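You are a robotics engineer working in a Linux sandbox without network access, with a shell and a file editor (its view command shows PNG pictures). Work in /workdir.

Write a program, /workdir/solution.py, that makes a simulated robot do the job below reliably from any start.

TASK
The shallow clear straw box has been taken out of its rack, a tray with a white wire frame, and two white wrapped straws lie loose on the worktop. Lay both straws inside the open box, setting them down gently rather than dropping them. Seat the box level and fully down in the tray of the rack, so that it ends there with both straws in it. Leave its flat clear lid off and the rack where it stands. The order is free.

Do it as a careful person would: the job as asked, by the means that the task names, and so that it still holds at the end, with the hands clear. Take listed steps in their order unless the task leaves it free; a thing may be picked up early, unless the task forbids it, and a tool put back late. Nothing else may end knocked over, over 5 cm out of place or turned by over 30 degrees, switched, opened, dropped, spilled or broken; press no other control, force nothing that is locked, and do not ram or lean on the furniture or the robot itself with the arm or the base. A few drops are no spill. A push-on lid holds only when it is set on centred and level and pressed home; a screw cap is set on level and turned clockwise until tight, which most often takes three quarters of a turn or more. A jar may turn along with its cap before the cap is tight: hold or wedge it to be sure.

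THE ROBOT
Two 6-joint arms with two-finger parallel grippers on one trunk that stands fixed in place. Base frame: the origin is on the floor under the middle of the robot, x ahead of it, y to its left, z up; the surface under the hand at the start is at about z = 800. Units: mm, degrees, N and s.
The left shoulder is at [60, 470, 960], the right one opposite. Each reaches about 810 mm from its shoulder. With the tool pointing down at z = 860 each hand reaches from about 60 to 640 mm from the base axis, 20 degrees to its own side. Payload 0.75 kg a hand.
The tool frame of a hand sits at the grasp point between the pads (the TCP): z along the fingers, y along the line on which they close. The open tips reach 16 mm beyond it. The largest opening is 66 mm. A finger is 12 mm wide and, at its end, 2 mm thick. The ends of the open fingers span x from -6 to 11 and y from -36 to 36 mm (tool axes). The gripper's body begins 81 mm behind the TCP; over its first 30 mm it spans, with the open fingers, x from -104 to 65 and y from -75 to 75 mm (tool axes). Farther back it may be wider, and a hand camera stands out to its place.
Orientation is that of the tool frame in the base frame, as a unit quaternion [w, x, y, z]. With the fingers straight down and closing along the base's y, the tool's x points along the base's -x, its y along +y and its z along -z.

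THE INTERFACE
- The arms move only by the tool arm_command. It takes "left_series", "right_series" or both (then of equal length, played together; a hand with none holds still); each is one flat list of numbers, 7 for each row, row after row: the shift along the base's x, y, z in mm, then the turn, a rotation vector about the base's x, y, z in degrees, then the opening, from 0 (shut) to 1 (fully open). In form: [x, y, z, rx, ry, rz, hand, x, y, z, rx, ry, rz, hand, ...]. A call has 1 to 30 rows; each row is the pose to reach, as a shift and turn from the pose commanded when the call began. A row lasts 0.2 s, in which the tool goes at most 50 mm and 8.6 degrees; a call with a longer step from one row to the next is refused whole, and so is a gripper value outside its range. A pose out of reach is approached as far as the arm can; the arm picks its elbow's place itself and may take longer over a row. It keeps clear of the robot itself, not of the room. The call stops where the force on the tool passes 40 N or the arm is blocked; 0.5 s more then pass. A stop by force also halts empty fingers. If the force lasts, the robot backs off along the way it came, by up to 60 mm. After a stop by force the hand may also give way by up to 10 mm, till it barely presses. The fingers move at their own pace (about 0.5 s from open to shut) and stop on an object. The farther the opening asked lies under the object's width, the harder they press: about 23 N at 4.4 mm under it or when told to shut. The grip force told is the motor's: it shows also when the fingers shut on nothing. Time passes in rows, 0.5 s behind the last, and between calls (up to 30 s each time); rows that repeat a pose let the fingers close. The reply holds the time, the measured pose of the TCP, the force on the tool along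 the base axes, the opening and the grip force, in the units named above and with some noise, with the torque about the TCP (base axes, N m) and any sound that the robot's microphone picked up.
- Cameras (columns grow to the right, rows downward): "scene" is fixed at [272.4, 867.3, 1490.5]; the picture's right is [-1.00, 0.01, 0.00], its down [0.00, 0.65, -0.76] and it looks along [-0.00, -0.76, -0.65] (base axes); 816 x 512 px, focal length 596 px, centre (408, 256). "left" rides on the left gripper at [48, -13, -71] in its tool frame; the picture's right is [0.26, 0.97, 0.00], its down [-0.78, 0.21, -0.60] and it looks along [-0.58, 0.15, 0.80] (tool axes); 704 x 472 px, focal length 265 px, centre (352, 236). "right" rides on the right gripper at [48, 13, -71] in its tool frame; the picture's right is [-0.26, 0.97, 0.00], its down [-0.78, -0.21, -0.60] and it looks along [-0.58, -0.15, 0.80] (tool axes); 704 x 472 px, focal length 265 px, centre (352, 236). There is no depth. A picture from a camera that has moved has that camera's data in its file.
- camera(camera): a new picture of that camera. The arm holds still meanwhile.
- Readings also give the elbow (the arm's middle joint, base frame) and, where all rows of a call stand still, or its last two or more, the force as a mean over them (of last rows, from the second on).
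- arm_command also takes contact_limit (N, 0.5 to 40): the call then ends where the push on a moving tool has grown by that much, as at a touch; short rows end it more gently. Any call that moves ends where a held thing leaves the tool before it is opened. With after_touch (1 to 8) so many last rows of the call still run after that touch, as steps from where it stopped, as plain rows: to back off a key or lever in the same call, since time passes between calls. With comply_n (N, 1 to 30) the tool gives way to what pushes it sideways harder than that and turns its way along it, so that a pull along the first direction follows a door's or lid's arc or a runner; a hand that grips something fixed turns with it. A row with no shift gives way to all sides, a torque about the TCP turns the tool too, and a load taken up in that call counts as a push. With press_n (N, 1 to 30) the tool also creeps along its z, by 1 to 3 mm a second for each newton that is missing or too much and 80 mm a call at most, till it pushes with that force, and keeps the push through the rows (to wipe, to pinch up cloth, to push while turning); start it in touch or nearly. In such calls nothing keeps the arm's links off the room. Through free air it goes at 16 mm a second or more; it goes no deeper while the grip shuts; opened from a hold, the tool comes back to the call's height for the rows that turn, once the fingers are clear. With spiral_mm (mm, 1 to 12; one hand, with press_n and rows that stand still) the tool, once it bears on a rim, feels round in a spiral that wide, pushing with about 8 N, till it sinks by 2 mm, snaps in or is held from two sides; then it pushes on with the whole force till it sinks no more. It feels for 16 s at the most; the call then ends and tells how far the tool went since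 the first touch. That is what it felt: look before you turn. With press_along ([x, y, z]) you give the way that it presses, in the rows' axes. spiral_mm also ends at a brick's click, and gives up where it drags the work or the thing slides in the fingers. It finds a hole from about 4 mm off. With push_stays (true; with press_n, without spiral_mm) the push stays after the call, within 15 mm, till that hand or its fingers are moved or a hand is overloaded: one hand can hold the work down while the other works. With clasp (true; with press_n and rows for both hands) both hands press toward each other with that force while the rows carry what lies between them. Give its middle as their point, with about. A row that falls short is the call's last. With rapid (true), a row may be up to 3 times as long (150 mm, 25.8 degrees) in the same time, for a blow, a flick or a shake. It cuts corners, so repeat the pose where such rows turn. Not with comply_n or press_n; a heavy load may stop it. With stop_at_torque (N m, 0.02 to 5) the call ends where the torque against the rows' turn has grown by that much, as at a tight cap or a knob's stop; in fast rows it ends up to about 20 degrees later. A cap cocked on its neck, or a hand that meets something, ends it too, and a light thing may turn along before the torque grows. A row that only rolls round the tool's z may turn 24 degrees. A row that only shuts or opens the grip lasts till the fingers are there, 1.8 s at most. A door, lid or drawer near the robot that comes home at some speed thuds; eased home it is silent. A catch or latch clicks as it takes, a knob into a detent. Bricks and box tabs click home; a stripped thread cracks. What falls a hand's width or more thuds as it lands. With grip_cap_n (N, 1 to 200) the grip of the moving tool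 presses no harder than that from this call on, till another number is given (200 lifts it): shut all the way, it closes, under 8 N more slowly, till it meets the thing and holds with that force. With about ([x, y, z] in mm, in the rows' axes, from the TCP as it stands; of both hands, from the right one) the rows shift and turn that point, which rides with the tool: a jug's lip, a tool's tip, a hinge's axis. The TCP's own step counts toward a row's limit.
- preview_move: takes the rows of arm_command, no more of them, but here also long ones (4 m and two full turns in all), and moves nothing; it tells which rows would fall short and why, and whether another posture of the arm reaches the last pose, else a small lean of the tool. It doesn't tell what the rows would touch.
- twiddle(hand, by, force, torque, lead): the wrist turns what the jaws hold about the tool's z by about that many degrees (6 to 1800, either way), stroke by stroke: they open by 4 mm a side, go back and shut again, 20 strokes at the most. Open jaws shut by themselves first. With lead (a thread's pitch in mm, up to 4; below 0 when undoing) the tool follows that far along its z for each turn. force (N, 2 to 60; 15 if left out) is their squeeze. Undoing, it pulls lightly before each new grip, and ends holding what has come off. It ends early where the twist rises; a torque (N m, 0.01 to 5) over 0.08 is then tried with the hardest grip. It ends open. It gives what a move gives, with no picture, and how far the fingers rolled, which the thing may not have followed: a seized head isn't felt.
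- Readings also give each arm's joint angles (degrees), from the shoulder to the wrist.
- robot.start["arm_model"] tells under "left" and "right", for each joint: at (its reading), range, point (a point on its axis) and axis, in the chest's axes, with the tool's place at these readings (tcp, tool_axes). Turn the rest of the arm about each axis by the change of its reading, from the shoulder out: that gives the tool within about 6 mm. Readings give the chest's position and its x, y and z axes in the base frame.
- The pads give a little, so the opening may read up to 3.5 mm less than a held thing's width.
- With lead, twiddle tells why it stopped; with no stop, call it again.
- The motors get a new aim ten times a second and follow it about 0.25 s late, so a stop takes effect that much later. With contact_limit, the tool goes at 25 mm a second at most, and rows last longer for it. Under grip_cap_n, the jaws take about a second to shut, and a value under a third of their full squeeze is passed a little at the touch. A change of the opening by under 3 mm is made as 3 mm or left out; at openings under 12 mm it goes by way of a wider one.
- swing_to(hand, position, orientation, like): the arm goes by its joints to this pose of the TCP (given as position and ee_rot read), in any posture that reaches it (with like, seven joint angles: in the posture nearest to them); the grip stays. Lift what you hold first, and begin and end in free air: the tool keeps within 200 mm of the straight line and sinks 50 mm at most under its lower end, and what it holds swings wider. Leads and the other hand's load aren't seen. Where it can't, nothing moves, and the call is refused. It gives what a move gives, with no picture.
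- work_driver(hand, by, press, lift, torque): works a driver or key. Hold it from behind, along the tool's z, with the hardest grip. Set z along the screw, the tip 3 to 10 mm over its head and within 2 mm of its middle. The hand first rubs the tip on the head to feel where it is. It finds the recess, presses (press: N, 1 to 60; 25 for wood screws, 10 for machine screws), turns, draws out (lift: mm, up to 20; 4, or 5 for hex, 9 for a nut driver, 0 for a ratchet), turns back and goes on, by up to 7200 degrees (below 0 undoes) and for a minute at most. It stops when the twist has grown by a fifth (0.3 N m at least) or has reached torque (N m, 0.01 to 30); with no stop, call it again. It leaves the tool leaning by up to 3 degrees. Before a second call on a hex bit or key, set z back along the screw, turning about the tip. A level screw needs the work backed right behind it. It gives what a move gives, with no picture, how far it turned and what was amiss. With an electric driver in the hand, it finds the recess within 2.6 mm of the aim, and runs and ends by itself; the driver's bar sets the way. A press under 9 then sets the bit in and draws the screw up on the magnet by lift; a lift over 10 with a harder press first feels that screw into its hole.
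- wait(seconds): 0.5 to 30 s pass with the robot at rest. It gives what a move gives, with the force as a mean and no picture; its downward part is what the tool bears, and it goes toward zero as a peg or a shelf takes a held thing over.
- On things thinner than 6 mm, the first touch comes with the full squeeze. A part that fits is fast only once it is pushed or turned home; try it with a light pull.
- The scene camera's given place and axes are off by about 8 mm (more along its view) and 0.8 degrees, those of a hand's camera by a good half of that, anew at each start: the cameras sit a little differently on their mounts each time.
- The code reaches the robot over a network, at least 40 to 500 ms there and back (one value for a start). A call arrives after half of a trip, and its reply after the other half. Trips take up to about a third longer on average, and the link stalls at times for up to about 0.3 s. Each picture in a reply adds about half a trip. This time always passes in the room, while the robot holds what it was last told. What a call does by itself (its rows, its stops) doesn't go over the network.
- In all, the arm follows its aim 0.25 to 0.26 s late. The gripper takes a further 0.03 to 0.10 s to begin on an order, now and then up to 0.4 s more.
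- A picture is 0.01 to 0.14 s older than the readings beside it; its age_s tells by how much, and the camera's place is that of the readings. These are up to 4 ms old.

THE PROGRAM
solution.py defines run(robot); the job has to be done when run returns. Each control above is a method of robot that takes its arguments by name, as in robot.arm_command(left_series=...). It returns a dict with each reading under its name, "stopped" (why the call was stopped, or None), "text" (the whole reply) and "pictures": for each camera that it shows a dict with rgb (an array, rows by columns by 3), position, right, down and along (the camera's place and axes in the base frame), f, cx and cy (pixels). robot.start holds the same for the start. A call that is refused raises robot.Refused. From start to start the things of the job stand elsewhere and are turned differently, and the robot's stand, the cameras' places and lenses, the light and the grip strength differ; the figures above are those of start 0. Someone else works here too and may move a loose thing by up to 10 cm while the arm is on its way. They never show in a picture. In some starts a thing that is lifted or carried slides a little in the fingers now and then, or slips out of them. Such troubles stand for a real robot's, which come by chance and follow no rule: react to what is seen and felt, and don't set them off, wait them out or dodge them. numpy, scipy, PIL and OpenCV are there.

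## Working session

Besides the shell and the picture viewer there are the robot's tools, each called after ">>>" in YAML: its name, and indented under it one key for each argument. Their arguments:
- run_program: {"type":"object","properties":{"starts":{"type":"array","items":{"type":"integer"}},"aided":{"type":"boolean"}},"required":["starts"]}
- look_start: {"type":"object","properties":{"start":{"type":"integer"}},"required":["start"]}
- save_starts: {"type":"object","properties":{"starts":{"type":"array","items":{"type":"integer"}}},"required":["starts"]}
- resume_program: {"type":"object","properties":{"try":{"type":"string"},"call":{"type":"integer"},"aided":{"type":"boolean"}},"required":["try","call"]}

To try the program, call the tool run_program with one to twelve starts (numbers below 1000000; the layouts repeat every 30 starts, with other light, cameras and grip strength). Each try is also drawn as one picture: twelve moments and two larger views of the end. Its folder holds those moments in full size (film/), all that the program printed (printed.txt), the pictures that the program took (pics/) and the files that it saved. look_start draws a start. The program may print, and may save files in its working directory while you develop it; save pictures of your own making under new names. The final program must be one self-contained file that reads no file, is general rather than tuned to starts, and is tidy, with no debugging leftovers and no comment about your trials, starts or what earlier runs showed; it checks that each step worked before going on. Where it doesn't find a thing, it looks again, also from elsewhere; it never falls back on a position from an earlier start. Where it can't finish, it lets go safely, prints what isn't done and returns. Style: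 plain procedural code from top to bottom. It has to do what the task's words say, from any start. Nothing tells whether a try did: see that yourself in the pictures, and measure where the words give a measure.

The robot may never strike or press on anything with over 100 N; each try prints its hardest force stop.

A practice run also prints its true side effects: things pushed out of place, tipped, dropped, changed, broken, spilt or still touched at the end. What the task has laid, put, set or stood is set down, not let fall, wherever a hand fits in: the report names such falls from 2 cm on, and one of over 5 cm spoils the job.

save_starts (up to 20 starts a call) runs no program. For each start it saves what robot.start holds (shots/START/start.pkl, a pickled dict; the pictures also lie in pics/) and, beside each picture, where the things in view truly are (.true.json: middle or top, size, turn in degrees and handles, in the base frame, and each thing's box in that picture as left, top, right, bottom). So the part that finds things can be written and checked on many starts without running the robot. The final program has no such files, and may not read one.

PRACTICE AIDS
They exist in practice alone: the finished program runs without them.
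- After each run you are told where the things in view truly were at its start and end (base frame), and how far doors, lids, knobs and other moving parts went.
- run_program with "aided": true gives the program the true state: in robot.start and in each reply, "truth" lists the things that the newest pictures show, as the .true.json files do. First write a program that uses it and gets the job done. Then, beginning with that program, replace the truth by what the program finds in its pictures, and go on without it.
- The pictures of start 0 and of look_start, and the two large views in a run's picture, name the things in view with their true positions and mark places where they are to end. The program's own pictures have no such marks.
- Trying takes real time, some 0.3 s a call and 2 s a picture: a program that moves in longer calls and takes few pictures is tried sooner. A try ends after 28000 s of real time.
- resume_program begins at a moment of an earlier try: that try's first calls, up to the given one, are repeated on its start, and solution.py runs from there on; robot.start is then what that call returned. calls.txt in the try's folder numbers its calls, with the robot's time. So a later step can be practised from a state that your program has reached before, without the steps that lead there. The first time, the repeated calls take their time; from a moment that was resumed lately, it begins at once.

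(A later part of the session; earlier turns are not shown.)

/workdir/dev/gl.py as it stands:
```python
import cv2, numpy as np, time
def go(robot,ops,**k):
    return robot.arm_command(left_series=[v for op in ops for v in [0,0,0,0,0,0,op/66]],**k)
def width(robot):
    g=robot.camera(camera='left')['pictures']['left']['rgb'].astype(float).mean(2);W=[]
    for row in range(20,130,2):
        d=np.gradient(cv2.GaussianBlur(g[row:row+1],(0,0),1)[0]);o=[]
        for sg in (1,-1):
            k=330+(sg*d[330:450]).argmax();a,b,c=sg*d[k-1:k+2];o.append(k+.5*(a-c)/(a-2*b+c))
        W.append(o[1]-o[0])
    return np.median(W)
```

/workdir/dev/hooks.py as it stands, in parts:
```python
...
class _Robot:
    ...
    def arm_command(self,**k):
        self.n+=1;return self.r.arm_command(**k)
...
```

>>> resume_program:
  try: "008_start15"
  call: 19

```text
start 15: the program ran to its end; ended at 368 s after 289 calls; force stops 0; side effects: none; picture: runs/018_start15/film.png
truly, at the start (base frame, mm): wrapped straw middle [348.0, 89.0, 803.0], turned -108.0 degrees; clear straw box middle [289.0, -94.0, 820.0], turned -100.0 degrees; wrapped straw middle [413.0, 234.0, 803.0], turned -77.0 degrees; cup rack top [343.0, -292.0, 804.0], turned 93.0 degrees; cup rack middle [321.0, -293.0, 904.0], turned 93.0 degrees
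truly, at the end (base frame, mm): wrapped straw middle [348.0, 89.0, 803.0], turned -108.0 degrees; clear straw box middle [289.0, -94.0, 820.0], turned -100.0 degrees; wrapped straw middle [413.0, 234.0, 803.0], turned -77.0 degrees; cup rack top [343.0, -292.0, 804.0], turned 93.0 degrees; sesame oil bottle middle [616.0, 341.0, 870.0], turned -30.0 degrees; bottle cap middle [616.0, 341.0, 917.0], turned -30.0 degrees; vinegar bottle middle [671.0, 299.0, 880.0], turned -20.0 degrees; chilli oil bottle middle [663.0, 356.0, 877.0], turned -50.0 degrees; bottle cap middle [671.0, 299.0, 954.0], turned -20.0 degrees; cup rack middle [321.0, -293.0, 904.0], turned 93.0 degrees; bottle cap middle [663.0, 356.0, 930.0], turned -50.0 degrees; pepper jar middle [638.0, 428.0, 863.0], turned -90.0 degrees; jar lid middle [638.0, 428.0, 902.0], turned -90.0 degrees; turntable tray middle [691.0, 378.0, 820.0], turned to -0.0 degrees (shut 0.0, open 360.0); glove box middle [450.0, 550.0, 821.0], turned -90.0 degrees; spice turntable middle [691.0, 378.0, 805.0], turned -90.0 degrees
truly, parts that move: turntable tray turns from 0 (shut) to 360 (open) degrees: -0 at the start, -0 to -0 on the way, -0 at the end
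```

```bash
cd /workdir && cat runs/018_start15/trace.txt
```

```text
13.3 11 1 1.3s 12.9>10.5/0 13.4>11.6/0 13.4>10.5/0 13.4>11.1/0 13.1>11.1/0 12.9>10.9/0 12.9>10.7/0 13.8>10.7/0 13.8>10.7/0 13.8>10.7/0 13.8>10.7/0 13.8>10.7/0
13.3 11 2 1.0s 13.8>10.7/0 13.8>10.7/0 13.8>10.7/0 13.8>10.7/0 13.8>10.7/0 13.8>10.7/0 13.8>10.7/0 13.8>10.7/0 13.8>10.7/0 13.8>10.7/0 13.8>10.7/0 13.8>10.7/0
13.3 11 3 1.2s 13.8>10.7/0 13.8>10.7/0 13.8>10.7/0 13.8>10.7/0 13.8>10.7/0 13.8>10.7/0 13.8>10.7/0 13.8>10.7/0 13.8>10.7/0 13.8>10.7/0 13.8>10.7/0 13.8>10.7/0
13.3 11 4 1.4s 13.8>10.7/0 13.8>10.7/0 13.8>10.7/0 13.8>10.7/0 13.8>10.7/0 13.8>10.7/0 13.8>10.7/0 13.8>10.7/0 13.8>10.7/0 13.8>10.7/0 13.8>10.7/0 13.8>10.7/0
15.5 10.7 1 1.3s 15.6>10.7/0 15.6>10.7/0 15.6>10.7/0 15.6>10.7/0 15.6>10.7/0 15.6>10.7/0 15.6>10.7/0 15.6>10.7/0 15.6>10.7/0 15.6>10.7/0 15.6>10.7/0 15.6>10.7/0
15.5 10.7 2 1.1s 15.6>10.7/0 15.6>10.7/0 15.6>10.7/0 15.6>10.7/0 15.6>10.7/0 15.6>10.7/0 15.6>10.7/0 15.6>10.7/0 15.6>10.7/0 15.6>10.7/0 15.6>10.7/0 15.6>10.7/0
15.5 10.7 3 1.2s 15.6>10.7/0 15.6>10.7/0 15.6>10.7/0 15.6>10.7/0 15.6>10.7/0 15.6>10.7/0 15.6>10.7/0 15.6>10.7/0 15.6>10.7/0 15.6>10.7/0 15.6>10.7/0 15.6>10.7/0
15.5 10.7 4 1.4s 15.6>10.7/0 15.6>10.7/0 15.6>10.7/0 15.6>10.7/0 15.6>10.7/0 15.6>10.7/0 15.6>10.7/0 15.6>10.7/0 15.6>10.7/0 15.6>10.7/0 15.6>10.7/0 15.6>10.7/0
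```

```bash
cd /workdir && cat dev/gl.py > solution.py; cat >> solution.py <<'EOF'
def run(robot):
    out=open('trace.txt','w');sg=[1]
    def timed(ops):
        sg[0]*=-1
        return robot.arm_command(left_series=[v for i,op in enumerate(ops) for v in [0,0,6*sg[0]*(i+1),0,0,0,op/66]])
    robot.arm_command(left_series=[0,0,40,0,0,0,30/66,0,0,80,0,0,0,30/66])
    for a,op in ((13.0,11),(15.5,10.7)):
      for n in (1,2,3):
        o=[]
        for i in range(12):
            go(robot,[66]);r0=go(robot,[a,a]);time.sleep(np.random.rand()*.1);r=timed([op]*n);w=go(robot,[op])
            o.append('%.1f>%.1f/%.0f@%.1f>%.1f'%(r0['left_opening'],r['left_opening'],r['left_grasp_force'],r['clock']-r0['clock'],w['left_opening']))
        print(a,op,n,*o,file=out,flush=True)
EOF
```

```text
(no output)
```

>>> resume_program:
  try: "008_start15"
  call: 19

```text
start 15: the program ran to its end; ended at 370 s after 289 calls; force stops 0; side effects: none; picture: runs/019_start15/film.png
truly, at the start (base frame, mm): wrapped straw middle [348.0, 89.0, 803.0], turned -108.0 degrees; clear straw box middle [289.0, -94.0, 820.0], turned -100.0 degrees; wrapped straw middle [413.0, 234.0, 803.0], turned -77.0 degrees; cup rack top [343.0, -292.0, 804.0], turned 93.0 degrees; cup rack middle [321.0, -293.0, 904.0], turned 93.0 degrees
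truly, at the end (base frame, mm): wrapped straw middle [348.0, 89.0, 803.0], turned -108.0 degrees; clear straw box middle [289.0, -94.0, 820.0], turned -100.0 degrees; wrapped straw middle [413.0, 234.0, 803.0], turned -77.0 degrees; cup rack top [343.0, -292.0, 804.0], turned 93.0 degrees; sesame oil bottle middle [616.0, 341.0, 870.0], turned -30.0 degrees; bottle cap middle [616.0, 341.0, 917.0], turned -30.0 degrees; vinegar bottle middle [671.0, 299.0, 880.0], turned -20.0 degrees; bottle cap middle [671.0, 299.0, 954.0], turned -20.0 degrees; chilli oil bottle middle [663.0, 356.0, 877.0], turned -50.0 degrees; bottle cap middle [663.0, 356.0, 930.0], turned -50.0 degrees; cup rack middle [321.0, -293.0, 904.0], turned 93.0 degrees; jar lid middle [638.0, 428.0, 902.0], turned -90.0 degrees; pepper jar middle [638.0, 428.0, 863.0], turned -90.0 degrees; glove box middle [450.0, 550.0, 821.0], turned -90.0 degrees; turntable tray middle [691.0, 378.0, 820.0], turned to -0.0 degrees (shut 0.0, open 360.0); spice turntable middle [691.0, 378.0, 805.0], turned -90.0 degrees
truly, parts that move: turntable tray turns from 0 (shut) to 360 (open) degrees: -0 at the start, -0 to -0 on the way, -0 at the end
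```

```bash
cd /workdir && cat runs/019_start15/trace.txt
```

```text
13.0 11 1 13.1>11.2/0@1.4>11.2 12.8>11.2/0@1.4>11.2 12.6>11.6/0@1.4>11.6 12.8>11.4/0@1.3>11.4 12.8>10.5/0@1.4>10.5 12.9>10.9/0@1.3>10.9 12.9>10.9/0@1.3>10.9 12.9>11.1/0@1.3>11.1 12.8>10.5/0@1.3>10.5 12.9>10.9/0@1.3>10.9 12.8>10.9/0@1.4>10.9 13.1>11.1/0@1.3>11.1
13.0 11 2 12.8>10.7/0@1.6>10.7 12.9>10.9/0@1.5>10.9 13.1>11.1/0@1.5>11.1 13.1>11.1/0@1.5>11.1 12.9>11.1/0@1.6>11.1 12.9>10.9/0@1.5>10.9 12.8>10.9/0@1.0>10.9 12.6>10.5/0@1.5>10.5 12.6>11.4/0@1.1>11.4 12.8>10.7/0@1.5>10.7 13.4>11.4/0@1.0>11.4 12.9>11.4/0@1.0>11.4
13.0 11 3 12.8>10.7/0@1.2>10.7 12.9>10.9/0@1.2>10.9 12.9>10.9/0@1.2>10.9 12.6>11.6/0@1.2>11.6 12.8>10.5/0@1.2>10.5 12.9>10.9/0@1.2>10.9 12.8>11.4/0@1.3>11.4 12.6>11.6/0@1.2>11.6 12.8>10.9/0@1.2>10.9 13.4>11.4/0@1.3>11.4 12.6>11.6/0@1.2>11.6 12.8>10.7/0@1.3>10.7
15.5 10.7 1 16.0>11.1/0@0.8>11.1 15.6>10.7/0@1.3>10.7 15.6>10.7/0@0.8>10.7 15.5>10.5/0@0.8>10.5 15.8>10.9/0@1.4>10.9 15.1>11.1/0@0.8>11.1 15.8>10.9/0@0.8>10.9 16.0>11.1/0@1.3>11.1 15.1>11.1/0@0.8>11.1 15.8>10.9/0@1.3>10.9 15.8>10.9/0@0.8>10.9 15.8>10.9/0@1.5>10.9
15.5 10.7 2 15.1>11.1/0@1.0>11.1 15.1>11.1/0@1.1>11.1 15.1>11.1/0@0.9>11.1 16.0>11.1/0@1.0>11.1 15.6>10.7/0@1.0>10.7 15.6>10.7/0@1.0>10.7 15.6>10.5/0@1.0>10.5 15.6>10.7/0@1.0>10.7 15.3>10.4/0@1.0>10.4 16.0>11.1/0@1.1>11.1 16.0>10.9/0@0.9>10.9 15.1>11.1/0@1.1>11.1
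15.5 10.7 3 15.1>11.1/0@1.2>11.1 15.1>11.1/0@1.2>11.1 15.1>11.1/0@1.2>11.1 15.1>11.1/0@1.2>11.1 15.1>11.1/0@1.2>11.1 15.1>11.1/0@1.3>11.1 15.8>10.9/0@1.2>10.9 15.1>11.1/0@1.3>11.1 15.1>11.1/0@1.2>11.1 15.6>10.7/0@1.2>10.7 15.6>10.7/0@1.3>10.7 15.5>10.4/0@1.2>10.4
```

```bash
cd /workdir && cat src/a_head.py src/b_vision.py
```

```text
"""Lay two straws in the clear box and seat the box in the tray of its rack.

One Kalman filter holds the errors of the cameras and the arms together with the poses of the things.
Edge models of the things, fitted to the pictures, keep it up to date, and each move is planned from it.
Units are mm, degrees and N. A pose is (x, y, z, yaw, pitch, roll). A hand's frame is the tool frame
turned over, so that its z points up when the fingers point down; a thing's frame lies under its middle.
"""
from types import SimpleNamespace

import cv2
import numpy as np
from numpy.linalg import inv, norm
from scipy import ndimage
from scipy.spatial.transform import Rotation

HANDS = ("left", "right")
STRAWS = ("first straw", "second straw")
THINGS = ("rack", "box") + STRAWS

TABLE = 800.0
WORKTOP = np.array([[225.0, -400.0], [570.0, 500.0]])   # the free strip between the front edge and the sink
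TRAY_FLOOR, BOX_FLOOR = 4.0, 3.0
OPEN = 66.0
TIP = 15.7                                              # reach of the fingertips beyond the TCP

SHOULDER = {"left": np.array([60.0, 470.0, 960.0]), "right": np.array([60.0, -470.0, 960.0])}
UPPER_ARM, FOREARM, HAND = 305.9, 300.0, 199.7

# The rack's wires: two posts, the top bar and five pegs, which point to the open side (x).
WIRES = ([((-69, y, 4), (-69, y, 200)) for y in (-15, 85)] + [((-69, -65, 201), (-69, 137, 201))]
         + [((-69, y, 201), (0, y, 202)) for y in (-65, -15, 36, 85, 137)])

# Half width, half length and height of the outline by which a thing is sought.
OUTLINE = {"rack": (77.5, 100.5, 18.0), "box": (58.6, 87.7, 39.1), "straw": (5.6, 78.8, 4.2)}

# Where each part of the filter's state lies. An arm has six joint offsets and a shift of its base;
# its wobble is what these don't explain at the present posture.
PARTS = [("scene", 6)] + [(name, 6) for name in THINGS]
PARTS += [(f"{hand} {part}", size) for hand in HANDS
          for part, size in (("joints", 6), ("base", 3), ("wobble", 6), ("mount", 6))]
ENDS = np.cumsum([size for _, size in PARTS])
AT = {name: slice(end - size, end) for (name, size), end in zip(PARTS, ENDS)}
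WOBBLE = np.array([1.0, 1.0, 1.0, 0.15, 0.2, 0.2])


class Setback(Exception):
    """A step did not work out."""


# ---------------------------------------------------------------- geometry

def frame(pose):
    """The 4 x 4 transforms of poses."""
    pose = np.asarray(pose, float)
    angles = np.radians(np.moveaxis(pose[..., 3:], -1, 0))
    (ca, cb, cc), (sa, sb, sc) = np.cos(angles), np.sin(angles)
    T = np.zeros(pose.shape[:-1] + (4, 4))
    T[..., 0, 0], T[..., 0, 1], T[..., 0, 2] = ca * cb, ca * sb * sc - sa * cc, ca * sb * cc + sa * sc
    T[..., 1, 0], T[..., 1, 1], T[..., 1, 2] = sa * cb, sa * sb * sc + ca * cc, sa * sb * cc - ca * sc
    T[..., 2, 0], T[..., 2, 1], T[..., 2, 2] = -sb, cb * sc, cb * cc
    T[..., :3, 3], T[..., 3, 3] = pose[..., :3], 1
    return T


def pose_of(T):
    """The poses of transforms."""
    angles = [np.arctan2(T[..., 1, 0], T[..., 0, 0]), -np.arcsin(np.clip(T[..., 2, 0], -1, 1)),
              np.arctan2(T[..., 2, 1], T[..., 2, 2])]
    return np.concatenate([T[..., :3, 3], np.degrees(np.stack(angles, -1))], -1)


def poses(*columns):
    """Poses from six columns, each a number or an array."""
    return np.stack(np.broadcast_arrays(*columns), -1).astype(float)


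def carry(T, points):
    """Points (n x 3) carried by transforms."""
    return points @ np.swapaxes(T[..., :3, :3], -1, -2) + T[..., None, :3, 3]


def wrap(angle, period=360):
    return (angle + period / 2) % period - period / 2


def corners(low, high):
    return np.array([[x, y, z] for x in (low[0], high[0]) for y in (low[1], high[1]) for z in (low[2], high[2])], float)


def kind(name):
    return name.split()[-1]


FLIP = frame([0, 0, 0, 0, 180, 0])


def links(hand, q):
    """The frames of upper arm, forearm and hand at the joint angles q."""
    q = np.moveaxis(q, -1, 0)
    upper = frame(poses(*SHOULDER[hand], q[0], q[1], 0))
    fore = upper @ frame(poses(0, 0, UPPER_ARM, 0, q[2], 0))
    return upper, fore, fore @ frame(poses(0, 0, FOREARM, q[3], q[4], 0)) @ frame(poses(0, 0, HAND, q[5], 180, 0))


def joints(hand, T):
    """The joint angles, elbow up, that bring a hand to T. The arm is straight where T is out of reach."""
    x, y, z = np.moveaxis(T[..., :3, 3] + HAND * T[..., :3, 2] - SHOULDER[hand], -1, 0)
    span = np.sqrt(x * x + y * y + z * z)
    rise = np.arccos(np.clip((UPPER_ARM**2 + span**2 - FOREARM**2) / (2 * UPPER_ARM * span), -1, 1))
    bend = np.arccos(np.clip((span**2 - UPPER_ARM**2 - FOREARM**2) / (2 * UPPER_ARM * FOREARM), -1, 1))
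    waist, lift, elbow = np.degrees([np.arctan2(y, x), np.arctan2(np.hypot(x, y), z) - rise, bend])
    M = np.swapaxes(frame(poses(0, 0, 0, waist, lift + elbow, 0)), -1, -2) @ T @ FLIP
    wrist = np.degrees([np.arctan2(M[..., 1, 2], M[..., 0, 2]), np.arccos(np.clip(M[..., 2, 2], -1, 1)),
                        np.arctan2(M[..., 2, 1], -M[..., 2, 0])])
    return poses(waist, lift, elbow, *wrist)


def arm_shapes(opening):
    """An arm as rounded boxes: the link (upper arm, forearm, hand), two corners and a radius. The fingertips come last."""
    half = opening / 2
    return [(0, (0, 0, 0), (0, 0, UPPER_ARM), 35), (1, (0, 0, 0), (0, 0, FOREARM), 30),
            (2, (0, 0, 130), (0, 0, 195), 37), (2, (-23, -66, 90), (23, 66, 98), 10),
            (2, (20, -15, 100), (100, 15, 135), 10), (2, (-56, -18, 70), (-30, 18, 85), 10),
            (2, (-16, half + 8, 32), (18, half + 24, 80), 6), (2, (-16, -half - 24, 32), (18, -half - 8, 80), 6),
            (2, (-12, half, -TIP), (8, half + 7, 25), 0), (2, (-12, -half - 7, -TIP), (8, -half, 25), 0)]


# ---------------------------------------------------------------- the belief

def read_frame(reply, hand):
    """A hand's frame as the motors read it."""
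    w, x, y, z = reply[f"{hand}_ee_rot"]
    T = np.eye(4)
    T[:3, :3], T[:3, 3] = Rotation.from_quat([x, y, z, w]).as_matrix(), reply[f"{hand}_position"]
    return T @ FLIP


def given_frame(picture):
    """A camera's frame as its picture gives it."""
    T = np.eye(4)
    T[:3, :3] = Rotation.from_matrix(np.stack([picture[k] for k in ("right", "down", "along")], 1)).as_matrix()
    T[:3, 3] = picture["position"]
    return T


def hand_frame(x, hand, q):
    """Where a hand truly is under the state x, when its joints read q."""
    T = links(hand, q + x[..., AT[f"{hand} joints"]])[2] @ frame(x[..., AT[f"{hand} wobble"]])
    T[..., :3, 3] += x[..., AT[f"{hand} base"]]
    return T


def joints_for(s, hand, pose):
    """What the joints have to read for a hand to be truly at these poses."""
    T = frame(pose) @ inv(frame(s.x[AT[f"{hand} wobble"]]))
    T[..., :3, 3] -= s.x[AT[f"{hand} base"]]
    return joints(hand, T) - s.x[AT[f"{hand} joints"]]


def place(s, name, x=None):
    """The frame of a hand or a thing. The state of a held thing is its pose in the hand."""
    x = s.x if x is None else x
    if name in HANDS:
        return hand_frame(x, name, s.q[name])
    T = frame(x[..., AT[name]])
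    return place(s, s.held[name], x) @ T if name in s.held else T


def camera_frame(s, camera, x):
    if camera == "scene":
        return s.mount[camera] @ frame(x[..., AT["scene"]])
    return place(s, camera, x) @ s.mount[camera] @ frame(x[..., AT[f"{camera} mount"]])


def slopes(function, x):
    """The Jacobian of a function of the state."""
    return (function(x + 1e-3 * np.eye(len(x))) - function(x)).T / 1e-3


def observe(s, misfit, sigma):
    """Take in the knowledge that a function of the state is zero, within sigma."""
    H = slopes(misfit, s.x)
    gain = s.P @ H.T @ inv(H @ s.P @ H.T + np.diag(np.square(sigma)))
    s.x, s.P = s.x - gain @ misfit(s.x), s.P - gain @ H @ s.P


def reset(x, P, part, value, sigma):
    """A copy of a state and its covariance with one part begun anew."""
    x, P = x.copy(), P.copy()
    x[AT[part]] = value
    P[AT[part]], P[:, AT[part]] = 0, 0
    P[AT[part], AT[part]] = np.diag(np.square(sigma))
    return x, P


def doubt(s, part, sigma):
    s.P[AT[part], AT[part]] += np.diag(np.square(sigma))


def hold(s, name, holder):
    """From now on the thing rides with this hand or with the box; with None it lies by itself."""
    def relative(x):
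        return (inv(place(s, holder, x)) if holder else np.eye(4)) @ place(s, name, x)

    pose = pose_of(relative(s.x))
    change = np.eye(len(s.x))
    change[AT[name]] = slopes(lambda x: wrap(pose_of(relative(x)) - pose), s.x)
    s.x[AT[name]], s.P = pose, change @ s.P @ change.T + 1e-6 * np.eye(len(s.x))
    s.held.pop(name, None)
    if holder:
        s.held[name] = holder


def within(s, name, outer):
    """A thing's pose in the frame of another."""
    return pose_of(inv(place(s, outer)) @ place(s, name))


def first_belief(robot):
    """All that is known before any picture is looked at."""
    start = robot.start
    s = SimpleNamespace(robot=robot, reply=start, x=np.zeros(ENDS[-1]), P=np.eye(ENDS[-1]), held={}, known=set(),
                        handled=set(), q={}, command={}, sag={}, opening={}, random=np.random.default_rng(0),
                        mount={"scene": given_frame(start["pictures"]["scene"])})
    doubt(s, "scene", [7, 7, 10, 0, 0, 0])
    s.P[3:6, 3:6] *= 0.5**2
    for hand in HANDS:
        T = read_frame(start, hand)
        s.q[hand] = s.command[hand] = joints(hand, T)
        s.sag[hand], s.opening[hand] = np.zeros(6), OPEN
        s.mount[hand] = inv(T) @ given_frame(start["pictures"][hand])
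        for part, sigma in (("joints", [1.5, 0.7, 0.7, 4, 2, 4]), ("base", [6, 6, 3]), ("wobble", WOBBLE),
                            ("mount", [4, 4, 4, 0.3, 0.3, 0.3])):
            s.x, s.P = reset(s.x, s.P, f"{hand} {part}", 0, sigma)
        observe(s, lambda x: place(s, hand, x)[..., :3, 3] - T[:3, 3], [4, 4, 2])
    return s


# ---------------------------------------------------------------- edge models

def line(a, b, pieces, ridge=False, bulge=0.0, other=0.5, slop=0.4, chance=0.8, foot=(0, 0, 0)):
    """A straight edge as rows of: start, end, the step down to the foot that forms the outline on the
    camera's side, whether it is a thin bright ridge or a step, how far the outline bulges beyond the line,
    the weight of the unusual contrast, the slop in mm and the chance that a piece shows."""
    p = np.linspace(a, b, pieces + 1)
    return [np.r_[p[i], p[i + 1], foot, ridge, bulge, other, slop, chance] for i in range(pieces)]


def ring(hx, hy, radius, z, pieces, foot=(0, 0), **look):
    """A level rectangle with round corners; pieces counts long sides, short sides and corners."""
    rows = []
    for k in range(4):
        R = frame([0, 0, 0, 90 * k, 0, 0])[:3, :3]
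        u, v = (hy, hx) if k % 2 else (hx, hy)
        rows += line(R @ [u, radius - v, z], R @ [u, v - radius, z], pieces[k % 2], foot=R @ [foot[0], 0, foot[1]], **look)
        rows += line(R @ [u - 0.09 * radius, v - 0.515 * radius, z], R @ [u - 0.515 * radius, v - 0.09 * radius, z],
                     pieces[2], foot=R @ [0.7 * foot[0], 0.7 * foot[0], foot[1]], **look)
    return rows


def rod(a, b, pieces, radius):
    look = dict(bulge=radius, other=0.7, slop=0.3, chance=0.65)
    return line(a, b, pieces, **look) + line(b, a, pieces, **look)


def edge_models():
    box = ring(58.6, 87.7, 11.2, 39.1, (6, 4, 1), ridge=True, other=0.4, slop=0.35, chance=0.7)
    box += ring(60, 89, 12.2, 39.5, (4, 3, 0), foot=(-0.4, -35.7), other=0.6, slop=1.0, chance=0.5)
    rack = ring(77, 100, 23.2, 18.7, (6, 4, 1), foot=(-5.4, -15.7), bulge=1.2, other=0.6)
    rack += rod((-69, -15, 30), (-69, -15, 190), 3, 3) + rod((-69, 85, 30), (-69, 85, 190), 3, 3)
    rack += rod((-69, -48, 200.6), (-69, 118, 200.6), 4, 3.7)
    for y, radius in ((-64.3, 3.7), (-15, 3.2), (36, 3.2), (85, 3.2), (137, 3.7)):
        rack += rod((-50, y, 200), (-13, y, 202.7), 1, radius)
    straw, fingers = [], []
    for side in (1, -1):
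        look = dict(bulge=2.1, other=0.4, chance=0.9)
        straw += line((3.5 * side, -73.7 * side, 4.2), (3.5 * side, 73.7 * side, 4.2), 4, slop=0.6, **look)
        straw += line((4 * side, 76.7 * side, 4.2), (-4 * side, 76.7 * side, 4.2), 1, **look)
        for a, b, pieces in (((-14.5, 47.46, 14), (-8.27, 35.97, -15), 5), ((-6.5, 33, -15.65), (0.9, 33, -15.65), 2),
                             ((1.9, 33.2, -15), (19.17, 37.75, 35), 6)):
            ends = np.array([a, b]) * [1, side, 1]
            fingers += line(*ends[::side], pieces, other=0.15, slop=0.08)
    return {"box": np.array(box), "rack": np.array(rack), "straw": np.array(straw),
            "left": np.array(fingers), "right": np.array(fingers)}


EDGES = edge_models()
CONVINCING = {"rack": 90, "box": 60, "straw": 22}       # log odds that a fit needs when nothing else speaks for it
RIDGE, BULGE, OTHER, SLOP, CHANCE = range(9, 14)


def outline(T, edges, use_foot=None):
    """The ends of a model's edges in a camera's frame, and which of them lie at the foot."""
    top = edges[:, :6].reshape(-1, 2, 3)
    top, foot = carry(T, top), carry(T, top + edges[:, None, 6:9])
    if use_foot is None:
        use_foot = np.sum(np.cross(top[:, 0], top[:, 1]) * foot[:, 0], 1) > 1e-3
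    ends = np.where(use_foot[:, None, None], foot, top)
    outward = np.cross(ends[:, 0], ends[:, 1])
    return ends + (outward * (edges[:, BULGE] / norm(outward, axis=1))[:, None])[:, None], use_foot


# ---------------------------------------------------------------- fitting a model to a picture

def pixels(view, points):
    return view.centre + view.f * points[..., :2] / np.maximum(points[..., 2:], 3)


def make_view(s, camera, picture):
    """A grey picture in which the robot is blanked out; taken marks the edges that are accounted for."""
    grey = picture["rgb"].astype(np.float32) @ np.float32([0.33, 0.42, 0.25])
    view = SimpleNamespace(camera=camera, f=picture["f"], centre=np.array([picture["cx"], picture["cy"]]) - 0.5,
                           whole=grey, taken=np.zeros_like(grey))
    view.grain = 5 * np.percentile(np.abs(np.diff(cv2.GaussianBlur(grey, (0, 0), 0.9), axis=0)), 35)
    to_camera = inv(camera_frame(s, camera, s.x))
    hidden = np.zeros(grey.shape, np.uint8)
    for hand in HANDS:
        opening = s.reply[f"{hand}_opening"]
        frames = links(hand, joints(hand, place(s, hand)))
        if hand == camera:
            finger = ([(-8.3, 3, -TIP), (2, 0, -TIP), (-8.3, 0, -TIP), (26, 6, 55), (-20, 24, 40), (26, 60, 55)],
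                      [(-24, 6, 35), (-25, 40, 35), (20, 6, 55), (-20, 6, 58), (-25, 52, 58), (-15, 8, 18), (-15, 20, 18)])
            bodies = [(2, (np.array(part) + [0, opening / 2, 0]) * [1, side, 1]) for part in finger for side in (1, -1)]
        else:
            bodies = [(link, corners(np.subtract(low, radius), np.add(high, radius)))
                      for link, low, high, radius in arm_shapes(opening)]
        for link, points in bodies:
            points = carry(to_camera @ frames[link], points)
            if points[:, 2].max() > 3:
                cv2.fillConvexPoly(hidden, cv2.convexHull(pixels(view, points).astype(np.int32)), 1)
    view.grey = np.where(cv2.dilate(hidden, np.ones((5, 5), np.uint8)), np.float32("nan"), grey)
    return view


def edge_peaks(view, grey, ends, normal, edges, scale, reach):
    """For each piece of edge: the offsets of likely edges across it, how much each stands out among its
    neighbours, and whether the piece itself is in plain view."""
    step, most, window = 0.5, 10, max(reach, 20)
    offsets = np.arange(-window - 10, window + 10.1, step)
    along = np.linspace(ends[:, 0], ends[:, 1], 25, axis=1)[:, 1::2]
    grid = (along[:, :, None] + normal[:, None, None] * offsets[:, None]).astype(np.float32).reshape(-1, len(offsets), 2)
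    profiles, taken = (cv2.remap(image, grid, None, cv2.INTER_LINEAR, borderValue=np.nan).reshape(len(ends), 12, -1).mean(1)
                       for image in (grey, view.taken))
    rises = ndimage.gaussian_filter1d(profiles, 0.9 / step, order=1, axis=1, truncate=3) * 2.3 / step
    noise = view.grain / np.sqrt(np.clip(norm(ends[:, 1] - ends[:, 0], axis=1) / 3, 1, 12)) + 0.25
    found, gain, seen = np.zeros((len(ends), most)), np.zeros((len(ends), most)), np.zeros(len(ends), bool)
    for i, (rise, edge) in enumerate(zip(rises, edges)):
        if edge[RIDGE]:
            half = np.clip(scale[i], 1.1, 6)
            up, down = np.interp(offsets - half, offsets, rise), -np.interp(offsets + half, offsets, rise)
            strength = np.maximum(up + down, -edge[OTHER] * (up + down)) / 2 - 0.15 * np.abs(up - down)
        else:
            strength = np.maximum(rise, -edge[OTHER] * rise)
        plain = np.isfinite(strength) & (np.abs(offsets) <= window) & (taken[i] < 0.7)
        seen[i] = plain[np.abs(offsets) <= 1].all()
        r = np.where(plain, strength / noise[i], np.inf)
        k = 1 + np.flatnonzero((r[1:-1] > r[:-2]) & (r[1:-1] >= r[2:]) & plain[1:-1] & (r[1:-1] > 1))
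        rivals = np.sum(np.minimum(r[k] / r[k, None], 1)**3, 1) - 1
        rarity = 1 / (0.2 / r[k]**2 + 0.004 + rivals / max(plain.sum() * step, 20))
        best = np.argsort(-rarity * (np.abs(offsets[k]) <= reach))[:most]
        k = k[best]
        found[i, :len(k)] = offsets[k] + step / 2 * (r[k - 1] - r[k + 1]) / (r[k - 1] - 2 * r[k] + r[k + 1])
        gain[i, :len(k)] = rarity[best] * edge[CHANCE] / (1 - edge[CHANCE])
    return found, gain, seen


def pair_up(J, found, gain, mean, cov, sigma, beam):
    """Beam search for the likeliest choice of one peak, or none, for each piece of edge."""
    mean, cov, score, picks = mean[None], cov[None], np.zeros(1), np.full((1, len(J)), -1)
    for i in np.argsort(-np.log1p(gain.max(1)) * np.random.default_rng(beam).uniform(0.3, 1, len(J))):
        lever = cov @ J[i]
        variance = lever @ J[i] + sigma[i]**2
        miss = found[i] - (mean @ J[i])[:, None]
        like = gain[i] * np.exp(-0.5 * miss**2 / variance[:, None]) / np.sqrt(2 * np.pi * variance)[:, None]
        like = np.c_[like, np.ones(len(like))]
        settled = (variance < 2 * sigma[i]**2 + 0.5)[:, None]
        like = np.where(settled, (like == like.max(1, keepdims=True)) * like.sum(1, keepdims=True), like)
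        total = (score[:, None] + np.log(like + 1e-300)).ravel()
        kept = np.argsort(-total)[:beam]
        kept = kept[total[kept] > total[kept[0]] - 25]
        parent, peak = np.divmod(kept, like.shape[1])
        peak[peak == found.shape[1]] = -1
        pull = lever[parent] * ((peak >= 0) / variance[parent])[:, None]
        mean, cov = mean[parent] + pull * miss[parent, peak, None], cov[parent] - pull[:, :, None] * lever[parent, None]
        score, picks = total[kept], picks[parent]
        picks[:, i] = peak
    return mean[0], picks[0]


def fit(s, view, name, x, P, near=False):
    """Fit a thing's edges, or the open fingers', to a view; near says that the guess is right to a few pixels.
    Gives the log odds of the fit, the share of the model in plain view, and the state that follows from it."""
    def sight(states):
        return inv(camera_frame(s, view.camera, states)) @ place(s, name, states)

    edges, unit = EDGES[kind(name)], np.eye(6)
    grey = 60 * np.log(view.whole + 30) if name in HANDS else view.grey
    root, back = np.linalg.cholesky(P), inv(sight(x))
    basis = root @ np.linalg.svd(slopes(lambda y: pose_of(back @ sight(y)), x) @ root, full_matrices=False)[2].T
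    z, info = np.zeros(6), 0 * unit
    for turn in range(4):
        sights = sight(x + np.vstack([z, z + 1e-3 * unit]) @ basis.T)
        ends, use_foot = outline(sights[0], edges)
        uv = pixels(view, ends)
        length = norm(uv[:, 1] - uv[:, 0], axis=1)
        use = (ends[..., 2].min(1) > 15) & (length > 2.5) & np.all(np.abs(uv.mean(1) - view.centre) < view.centre + 10, 1)
        if use.sum() < 4:
            return SimpleNamespace(score=0.0, share=0.0, x=x, P=P)
        uv, middle = uv[use], uv[use].mean(1)
        normal = (uv[:, 1] - uv[:, 0])[:, ::-1] * [1, -1] / length[use, None]
        J = np.stack([np.sum((pixels(view, outline(T, edges, use_foot)[0][use]).mean(1) - middle) * normal, 1) / 1e-3
                      for T in sights[1:]], 1)
        cov = inv(unit + (near * J.T @ J / (1.5 * len(J)) if turn == 0 else info / (400 if turn == 1 else 40)))
        spread = np.sqrt(np.sum(J @ cov * J, 1))
        scale = np.hypot(view.f, np.sum((middle - view.centre) * normal, 1)) / ends[use, :, 2].mean(1)
        found, gain, seen = edge_peaks(view, grey, uv, normal, edges[use], scale, int(np.clip(3 * spread.max(), 6, 60)))
        sigma = np.sqrt(0.25**2 + (edges[use, SLOP] * scale * (1 + use_foot[use]))**2 + (0.09 * spread)**2)
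        step, picks = pair_up(J, found, gain, -cov @ z, cov, sigma, 600 if turn == 0 else 100)
        offset = found[np.arange(len(J)), picks]
        for _ in range(4):
            weight = (picks >= 0) / (sigma**2 + (offset - J @ step)**2 / 4)
            info = J.T @ (J * weight[:, None])
            step = np.linalg.solve(unit + info, J.T @ (weight * offset) - z)
        z = z + step
    like = np.sum(gain * np.exp(-0.5 * ((found - (J @ step)[:, None]) / sigma[:, None])**2), 1) / (2.5 * sigma)
    score = np.sum(seen * np.log((1 - edges[use, CHANCE]) * (1 + like))) - z @ z / 2 - np.linalg.slogdet(unit + info)[1] / 2
    return SimpleNamespace(score=score, share=seen.sum() / len(edges), x=x + basis @ z,
                           P=P - basis @ (unit - inv(unit + info / 2)) @ basis.T)


# ---------------------------------------------------------------- seeking a thing

def sweep(s, view, name, area):
    """The most promising poses of a thing that lies on the worktop, within an area."""
    hx, hy, height = OUTLINE[kind(name)]
    cell = 1.87
    nx, ny = round(hx / cell), round(hy / cell)
    middle = area.mean(0)
    to_camera = inv(camera_frame(s, view.camera, s.x))
    lens = np.array([[view.f, 0, view.centre[0]], [0, view.f, view.centre[1]], [0, 0, 1]])
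    blur = np.clip(0.4 * cell * view.f / norm(to_camera @ [*middle, TABLE, 1]), 0.5, 2)
    images = cv2.merge([cv2.GaussianBlur(view.grey, (0, 0), blur), cv2.dilate(view.taken, np.ones((3, 3)))])
    found = []
    for yaw in np.arange(0, 180, 2.5):
        T = frame([*middle, TABLE + height, yaw, 0, 0])
        size = ((np.abs(T[:2, :2].T) @ (area[1] - middle) + [hx, hy]) / cell).astype(int) + 6
        cells = np.array([[cell, 0, -cell * size[0]], [0, cell, -cell * size[1]], [0, 0, 0], [0, 0, 1]])
        flat, taken = cv2.split(cv2.warpPerspective(images, lens @ (to_camera @ T @ cells)[:3], tuple(2 * size + 1),
                                                    flags=cv2.INTER_LINEAR | cv2.WARP_INVERSE_MAP, borderValue=(np.nan, 0)))
        total = 0
        for axis, half, length in ((1, nx, ny), (0, ny, nx)):
            along = lambda n: (1, n) if axis else (n, 1)
            rise = np.gradient(flat, axis=axis)
            plain = cv2.blur((np.isfinite(rise) & (taken < 0.5)).astype(np.float32), along(5)) > 0.3
            rise = np.abs(cv2.blur(np.nan_to_num(rise), along(min(9, 2 * length - 1))))
            rise /= rise + 2 * cv2.blur(rise, (15, 15)) + 0.2 * view.grain + 0.2
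            rise = cv2.dilate(np.where(plain, rise, np.float32(0.2)), np.ones(along(3)))
            side = np.log(cv2.blur(rise, along(2 * int(0.85 * length) + 1)) + 0.05) * np.sqrt(length)
            total = total + np.roll(side, half, axis) + np.roll(side, -half, axis)
        v, u = np.nonzero(total == cv2.dilate(total, np.ones((7, 7))))
        spots = (T @ cells @ [u, v, np.ones(len(u))])[:2].T
        within = np.all((spots > area[0]) & (spots < area[1]), 1)
        found.append(np.c_[total[v, u], spots, np.full(len(u), yaw)][within])
    found, best = np.vstack(found), []
    while len(found) and len(best) < 6:
        _, x, y, yaw = found[found[:, 0].argmax()]
        best.append([x, y, TABLE, yaw, 0, 0])
        found = found[(np.hypot(found[:, 1] - x, found[:, 2] - y) > 15) | (np.abs(wrap(found[:, 3] - yaw, 180)) > 10)]
    return np.array(best).reshape(-1, 6)


def support(s, name, spot):
    """The height of what a thing lies on at a spot: the worktop, the tray's floor or the box's."""
    height = TABLE
    for under, floor in (("rack", TRAY_FLOOR), ("box", BOX_FLOOR)):
        if under in s.known and THINGS.index(under) < THINGS.index(name):
            if np.all(np.abs(inv(place(s, under)) @ [*spot[:2], TABLE, 1])[:2] < OUTLINE[under][:2]):
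                height += floor
    return height


def fit_all(s, views, name, first):
    """Carry a fit on through further views, adding up the scores."""
    for view in views:
        more = fit(s, view, name, first.x, first.P)
        good = more if more.score > 0 else first
        first = SimpleNamespace(score=first.score + more.score, share=max(first.share, more.share), x=good.x, P=good.P)
    return first


def seek(s, views, name):
    """Fits of a thing at its most promising poses: around its last place if that is known, else anywhere.
    A thing that has been handled may also lean on a rim."""
    area = WORKTOP
    if name in s.known:
        area = np.clip(place(s, name)[:2, 3] + [[-130], [130]], *WORKTOP)
    to_holder = inv(place(s, s.held[name])) if name in s.held else np.eye(4)
    lies = [(0, [30, 30, 0.5, 20, 0.4, 0.4])]
    if name in s.handled:
        lies.append((10, [30, 30, 8, 20, 5, 5]) if name == "box" else (20, [30, 30, 15, 20, 1, 10]))
    fits = []
    for view in views:
        tried = []
        for guess in sweep(s, view, name, area):
            for turn in (0, 180) if name == "rack" else (0,):
                for rise, sigma in lies:
                    pose = frame([*guess[:2], support(s, name, guess) + rise, guess[3] + turn, 0, 0])
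                    tried.append(fit(s, view, name, *reset(s.x, s.P, name, pose_of(to_holder @ pose), sigma), near=True))
        others = [other for other in views if other is not view]
        fits += [fit_all(s, others, name, f) for f in sorted(tried, key=lambda f: -f.score)[:3] if f.score > 5]
    return fits


def mark_taken(s, view, name):
    ends = outline(inv(camera_frame(s, view.camera, s.x)) @ place(s, name), EDGES[kind(name)])[0]
    for a, b in pixels(view, ends[ends[..., 2].min(1) > 15]):
        cv2.line(view.taken, np.round(a).astype(int), np.round(b).astype(int), 1, 3)


def look(s, cameras, hunt=()):
    """Take pictures and bring the belief up to date. The things in hunt are sought afresh, as are those
    that are in view but don't fit. Gives the names of the things that were seen."""
    views = []
    for camera in cameras:
        picture = s.robot.camera(camera=camera)["pictures"][camera]
        if camera in HANDS:
            s.q[camera] = joints(camera, given_frame(picture) @ inv(s.mount[camera]))
            if s.reply[f"{camera}_opening"] > OPEN - 1:
                fingers = fit(s, make_view(s, camera, picture), camera, s.x, s.P)
                if fingers.score > 25:
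                    s.x, s.P = fingers.x, fingers.P
        views.append(make_view(s, camera, picture))
    seen = set()
    for name in THINGS:
        fits = []
        if name in s.known:
            doubt(s, name, [0.3, 0.3, 0, 0.15, 0, 0])
            fits.append(fit_all(s, views, name, SimpleNamespace(score=0.0, share=0.0, x=s.x, P=s.P)))
        amiss = fits and fits[0].share > 0.6 and fits[0].score < CONVINCING[kind(name)]
        if (name in hunt or amiss) and s.held.get(name) not in HANDS:
            fits += [f for f in seek(s, views, name) if f.score > CONVINCING[kind(name)]]
        best = max(fits, key=lambda f: f.score, default=None)
        if best and best.score > CONVINCING[kind(name)] / 2:
            s.x, s.P = best.x, best.P
            s.known.add(name)
            seen.add(name)
            for view in views:
                mark_taken(s, view, name)
    return seen
```

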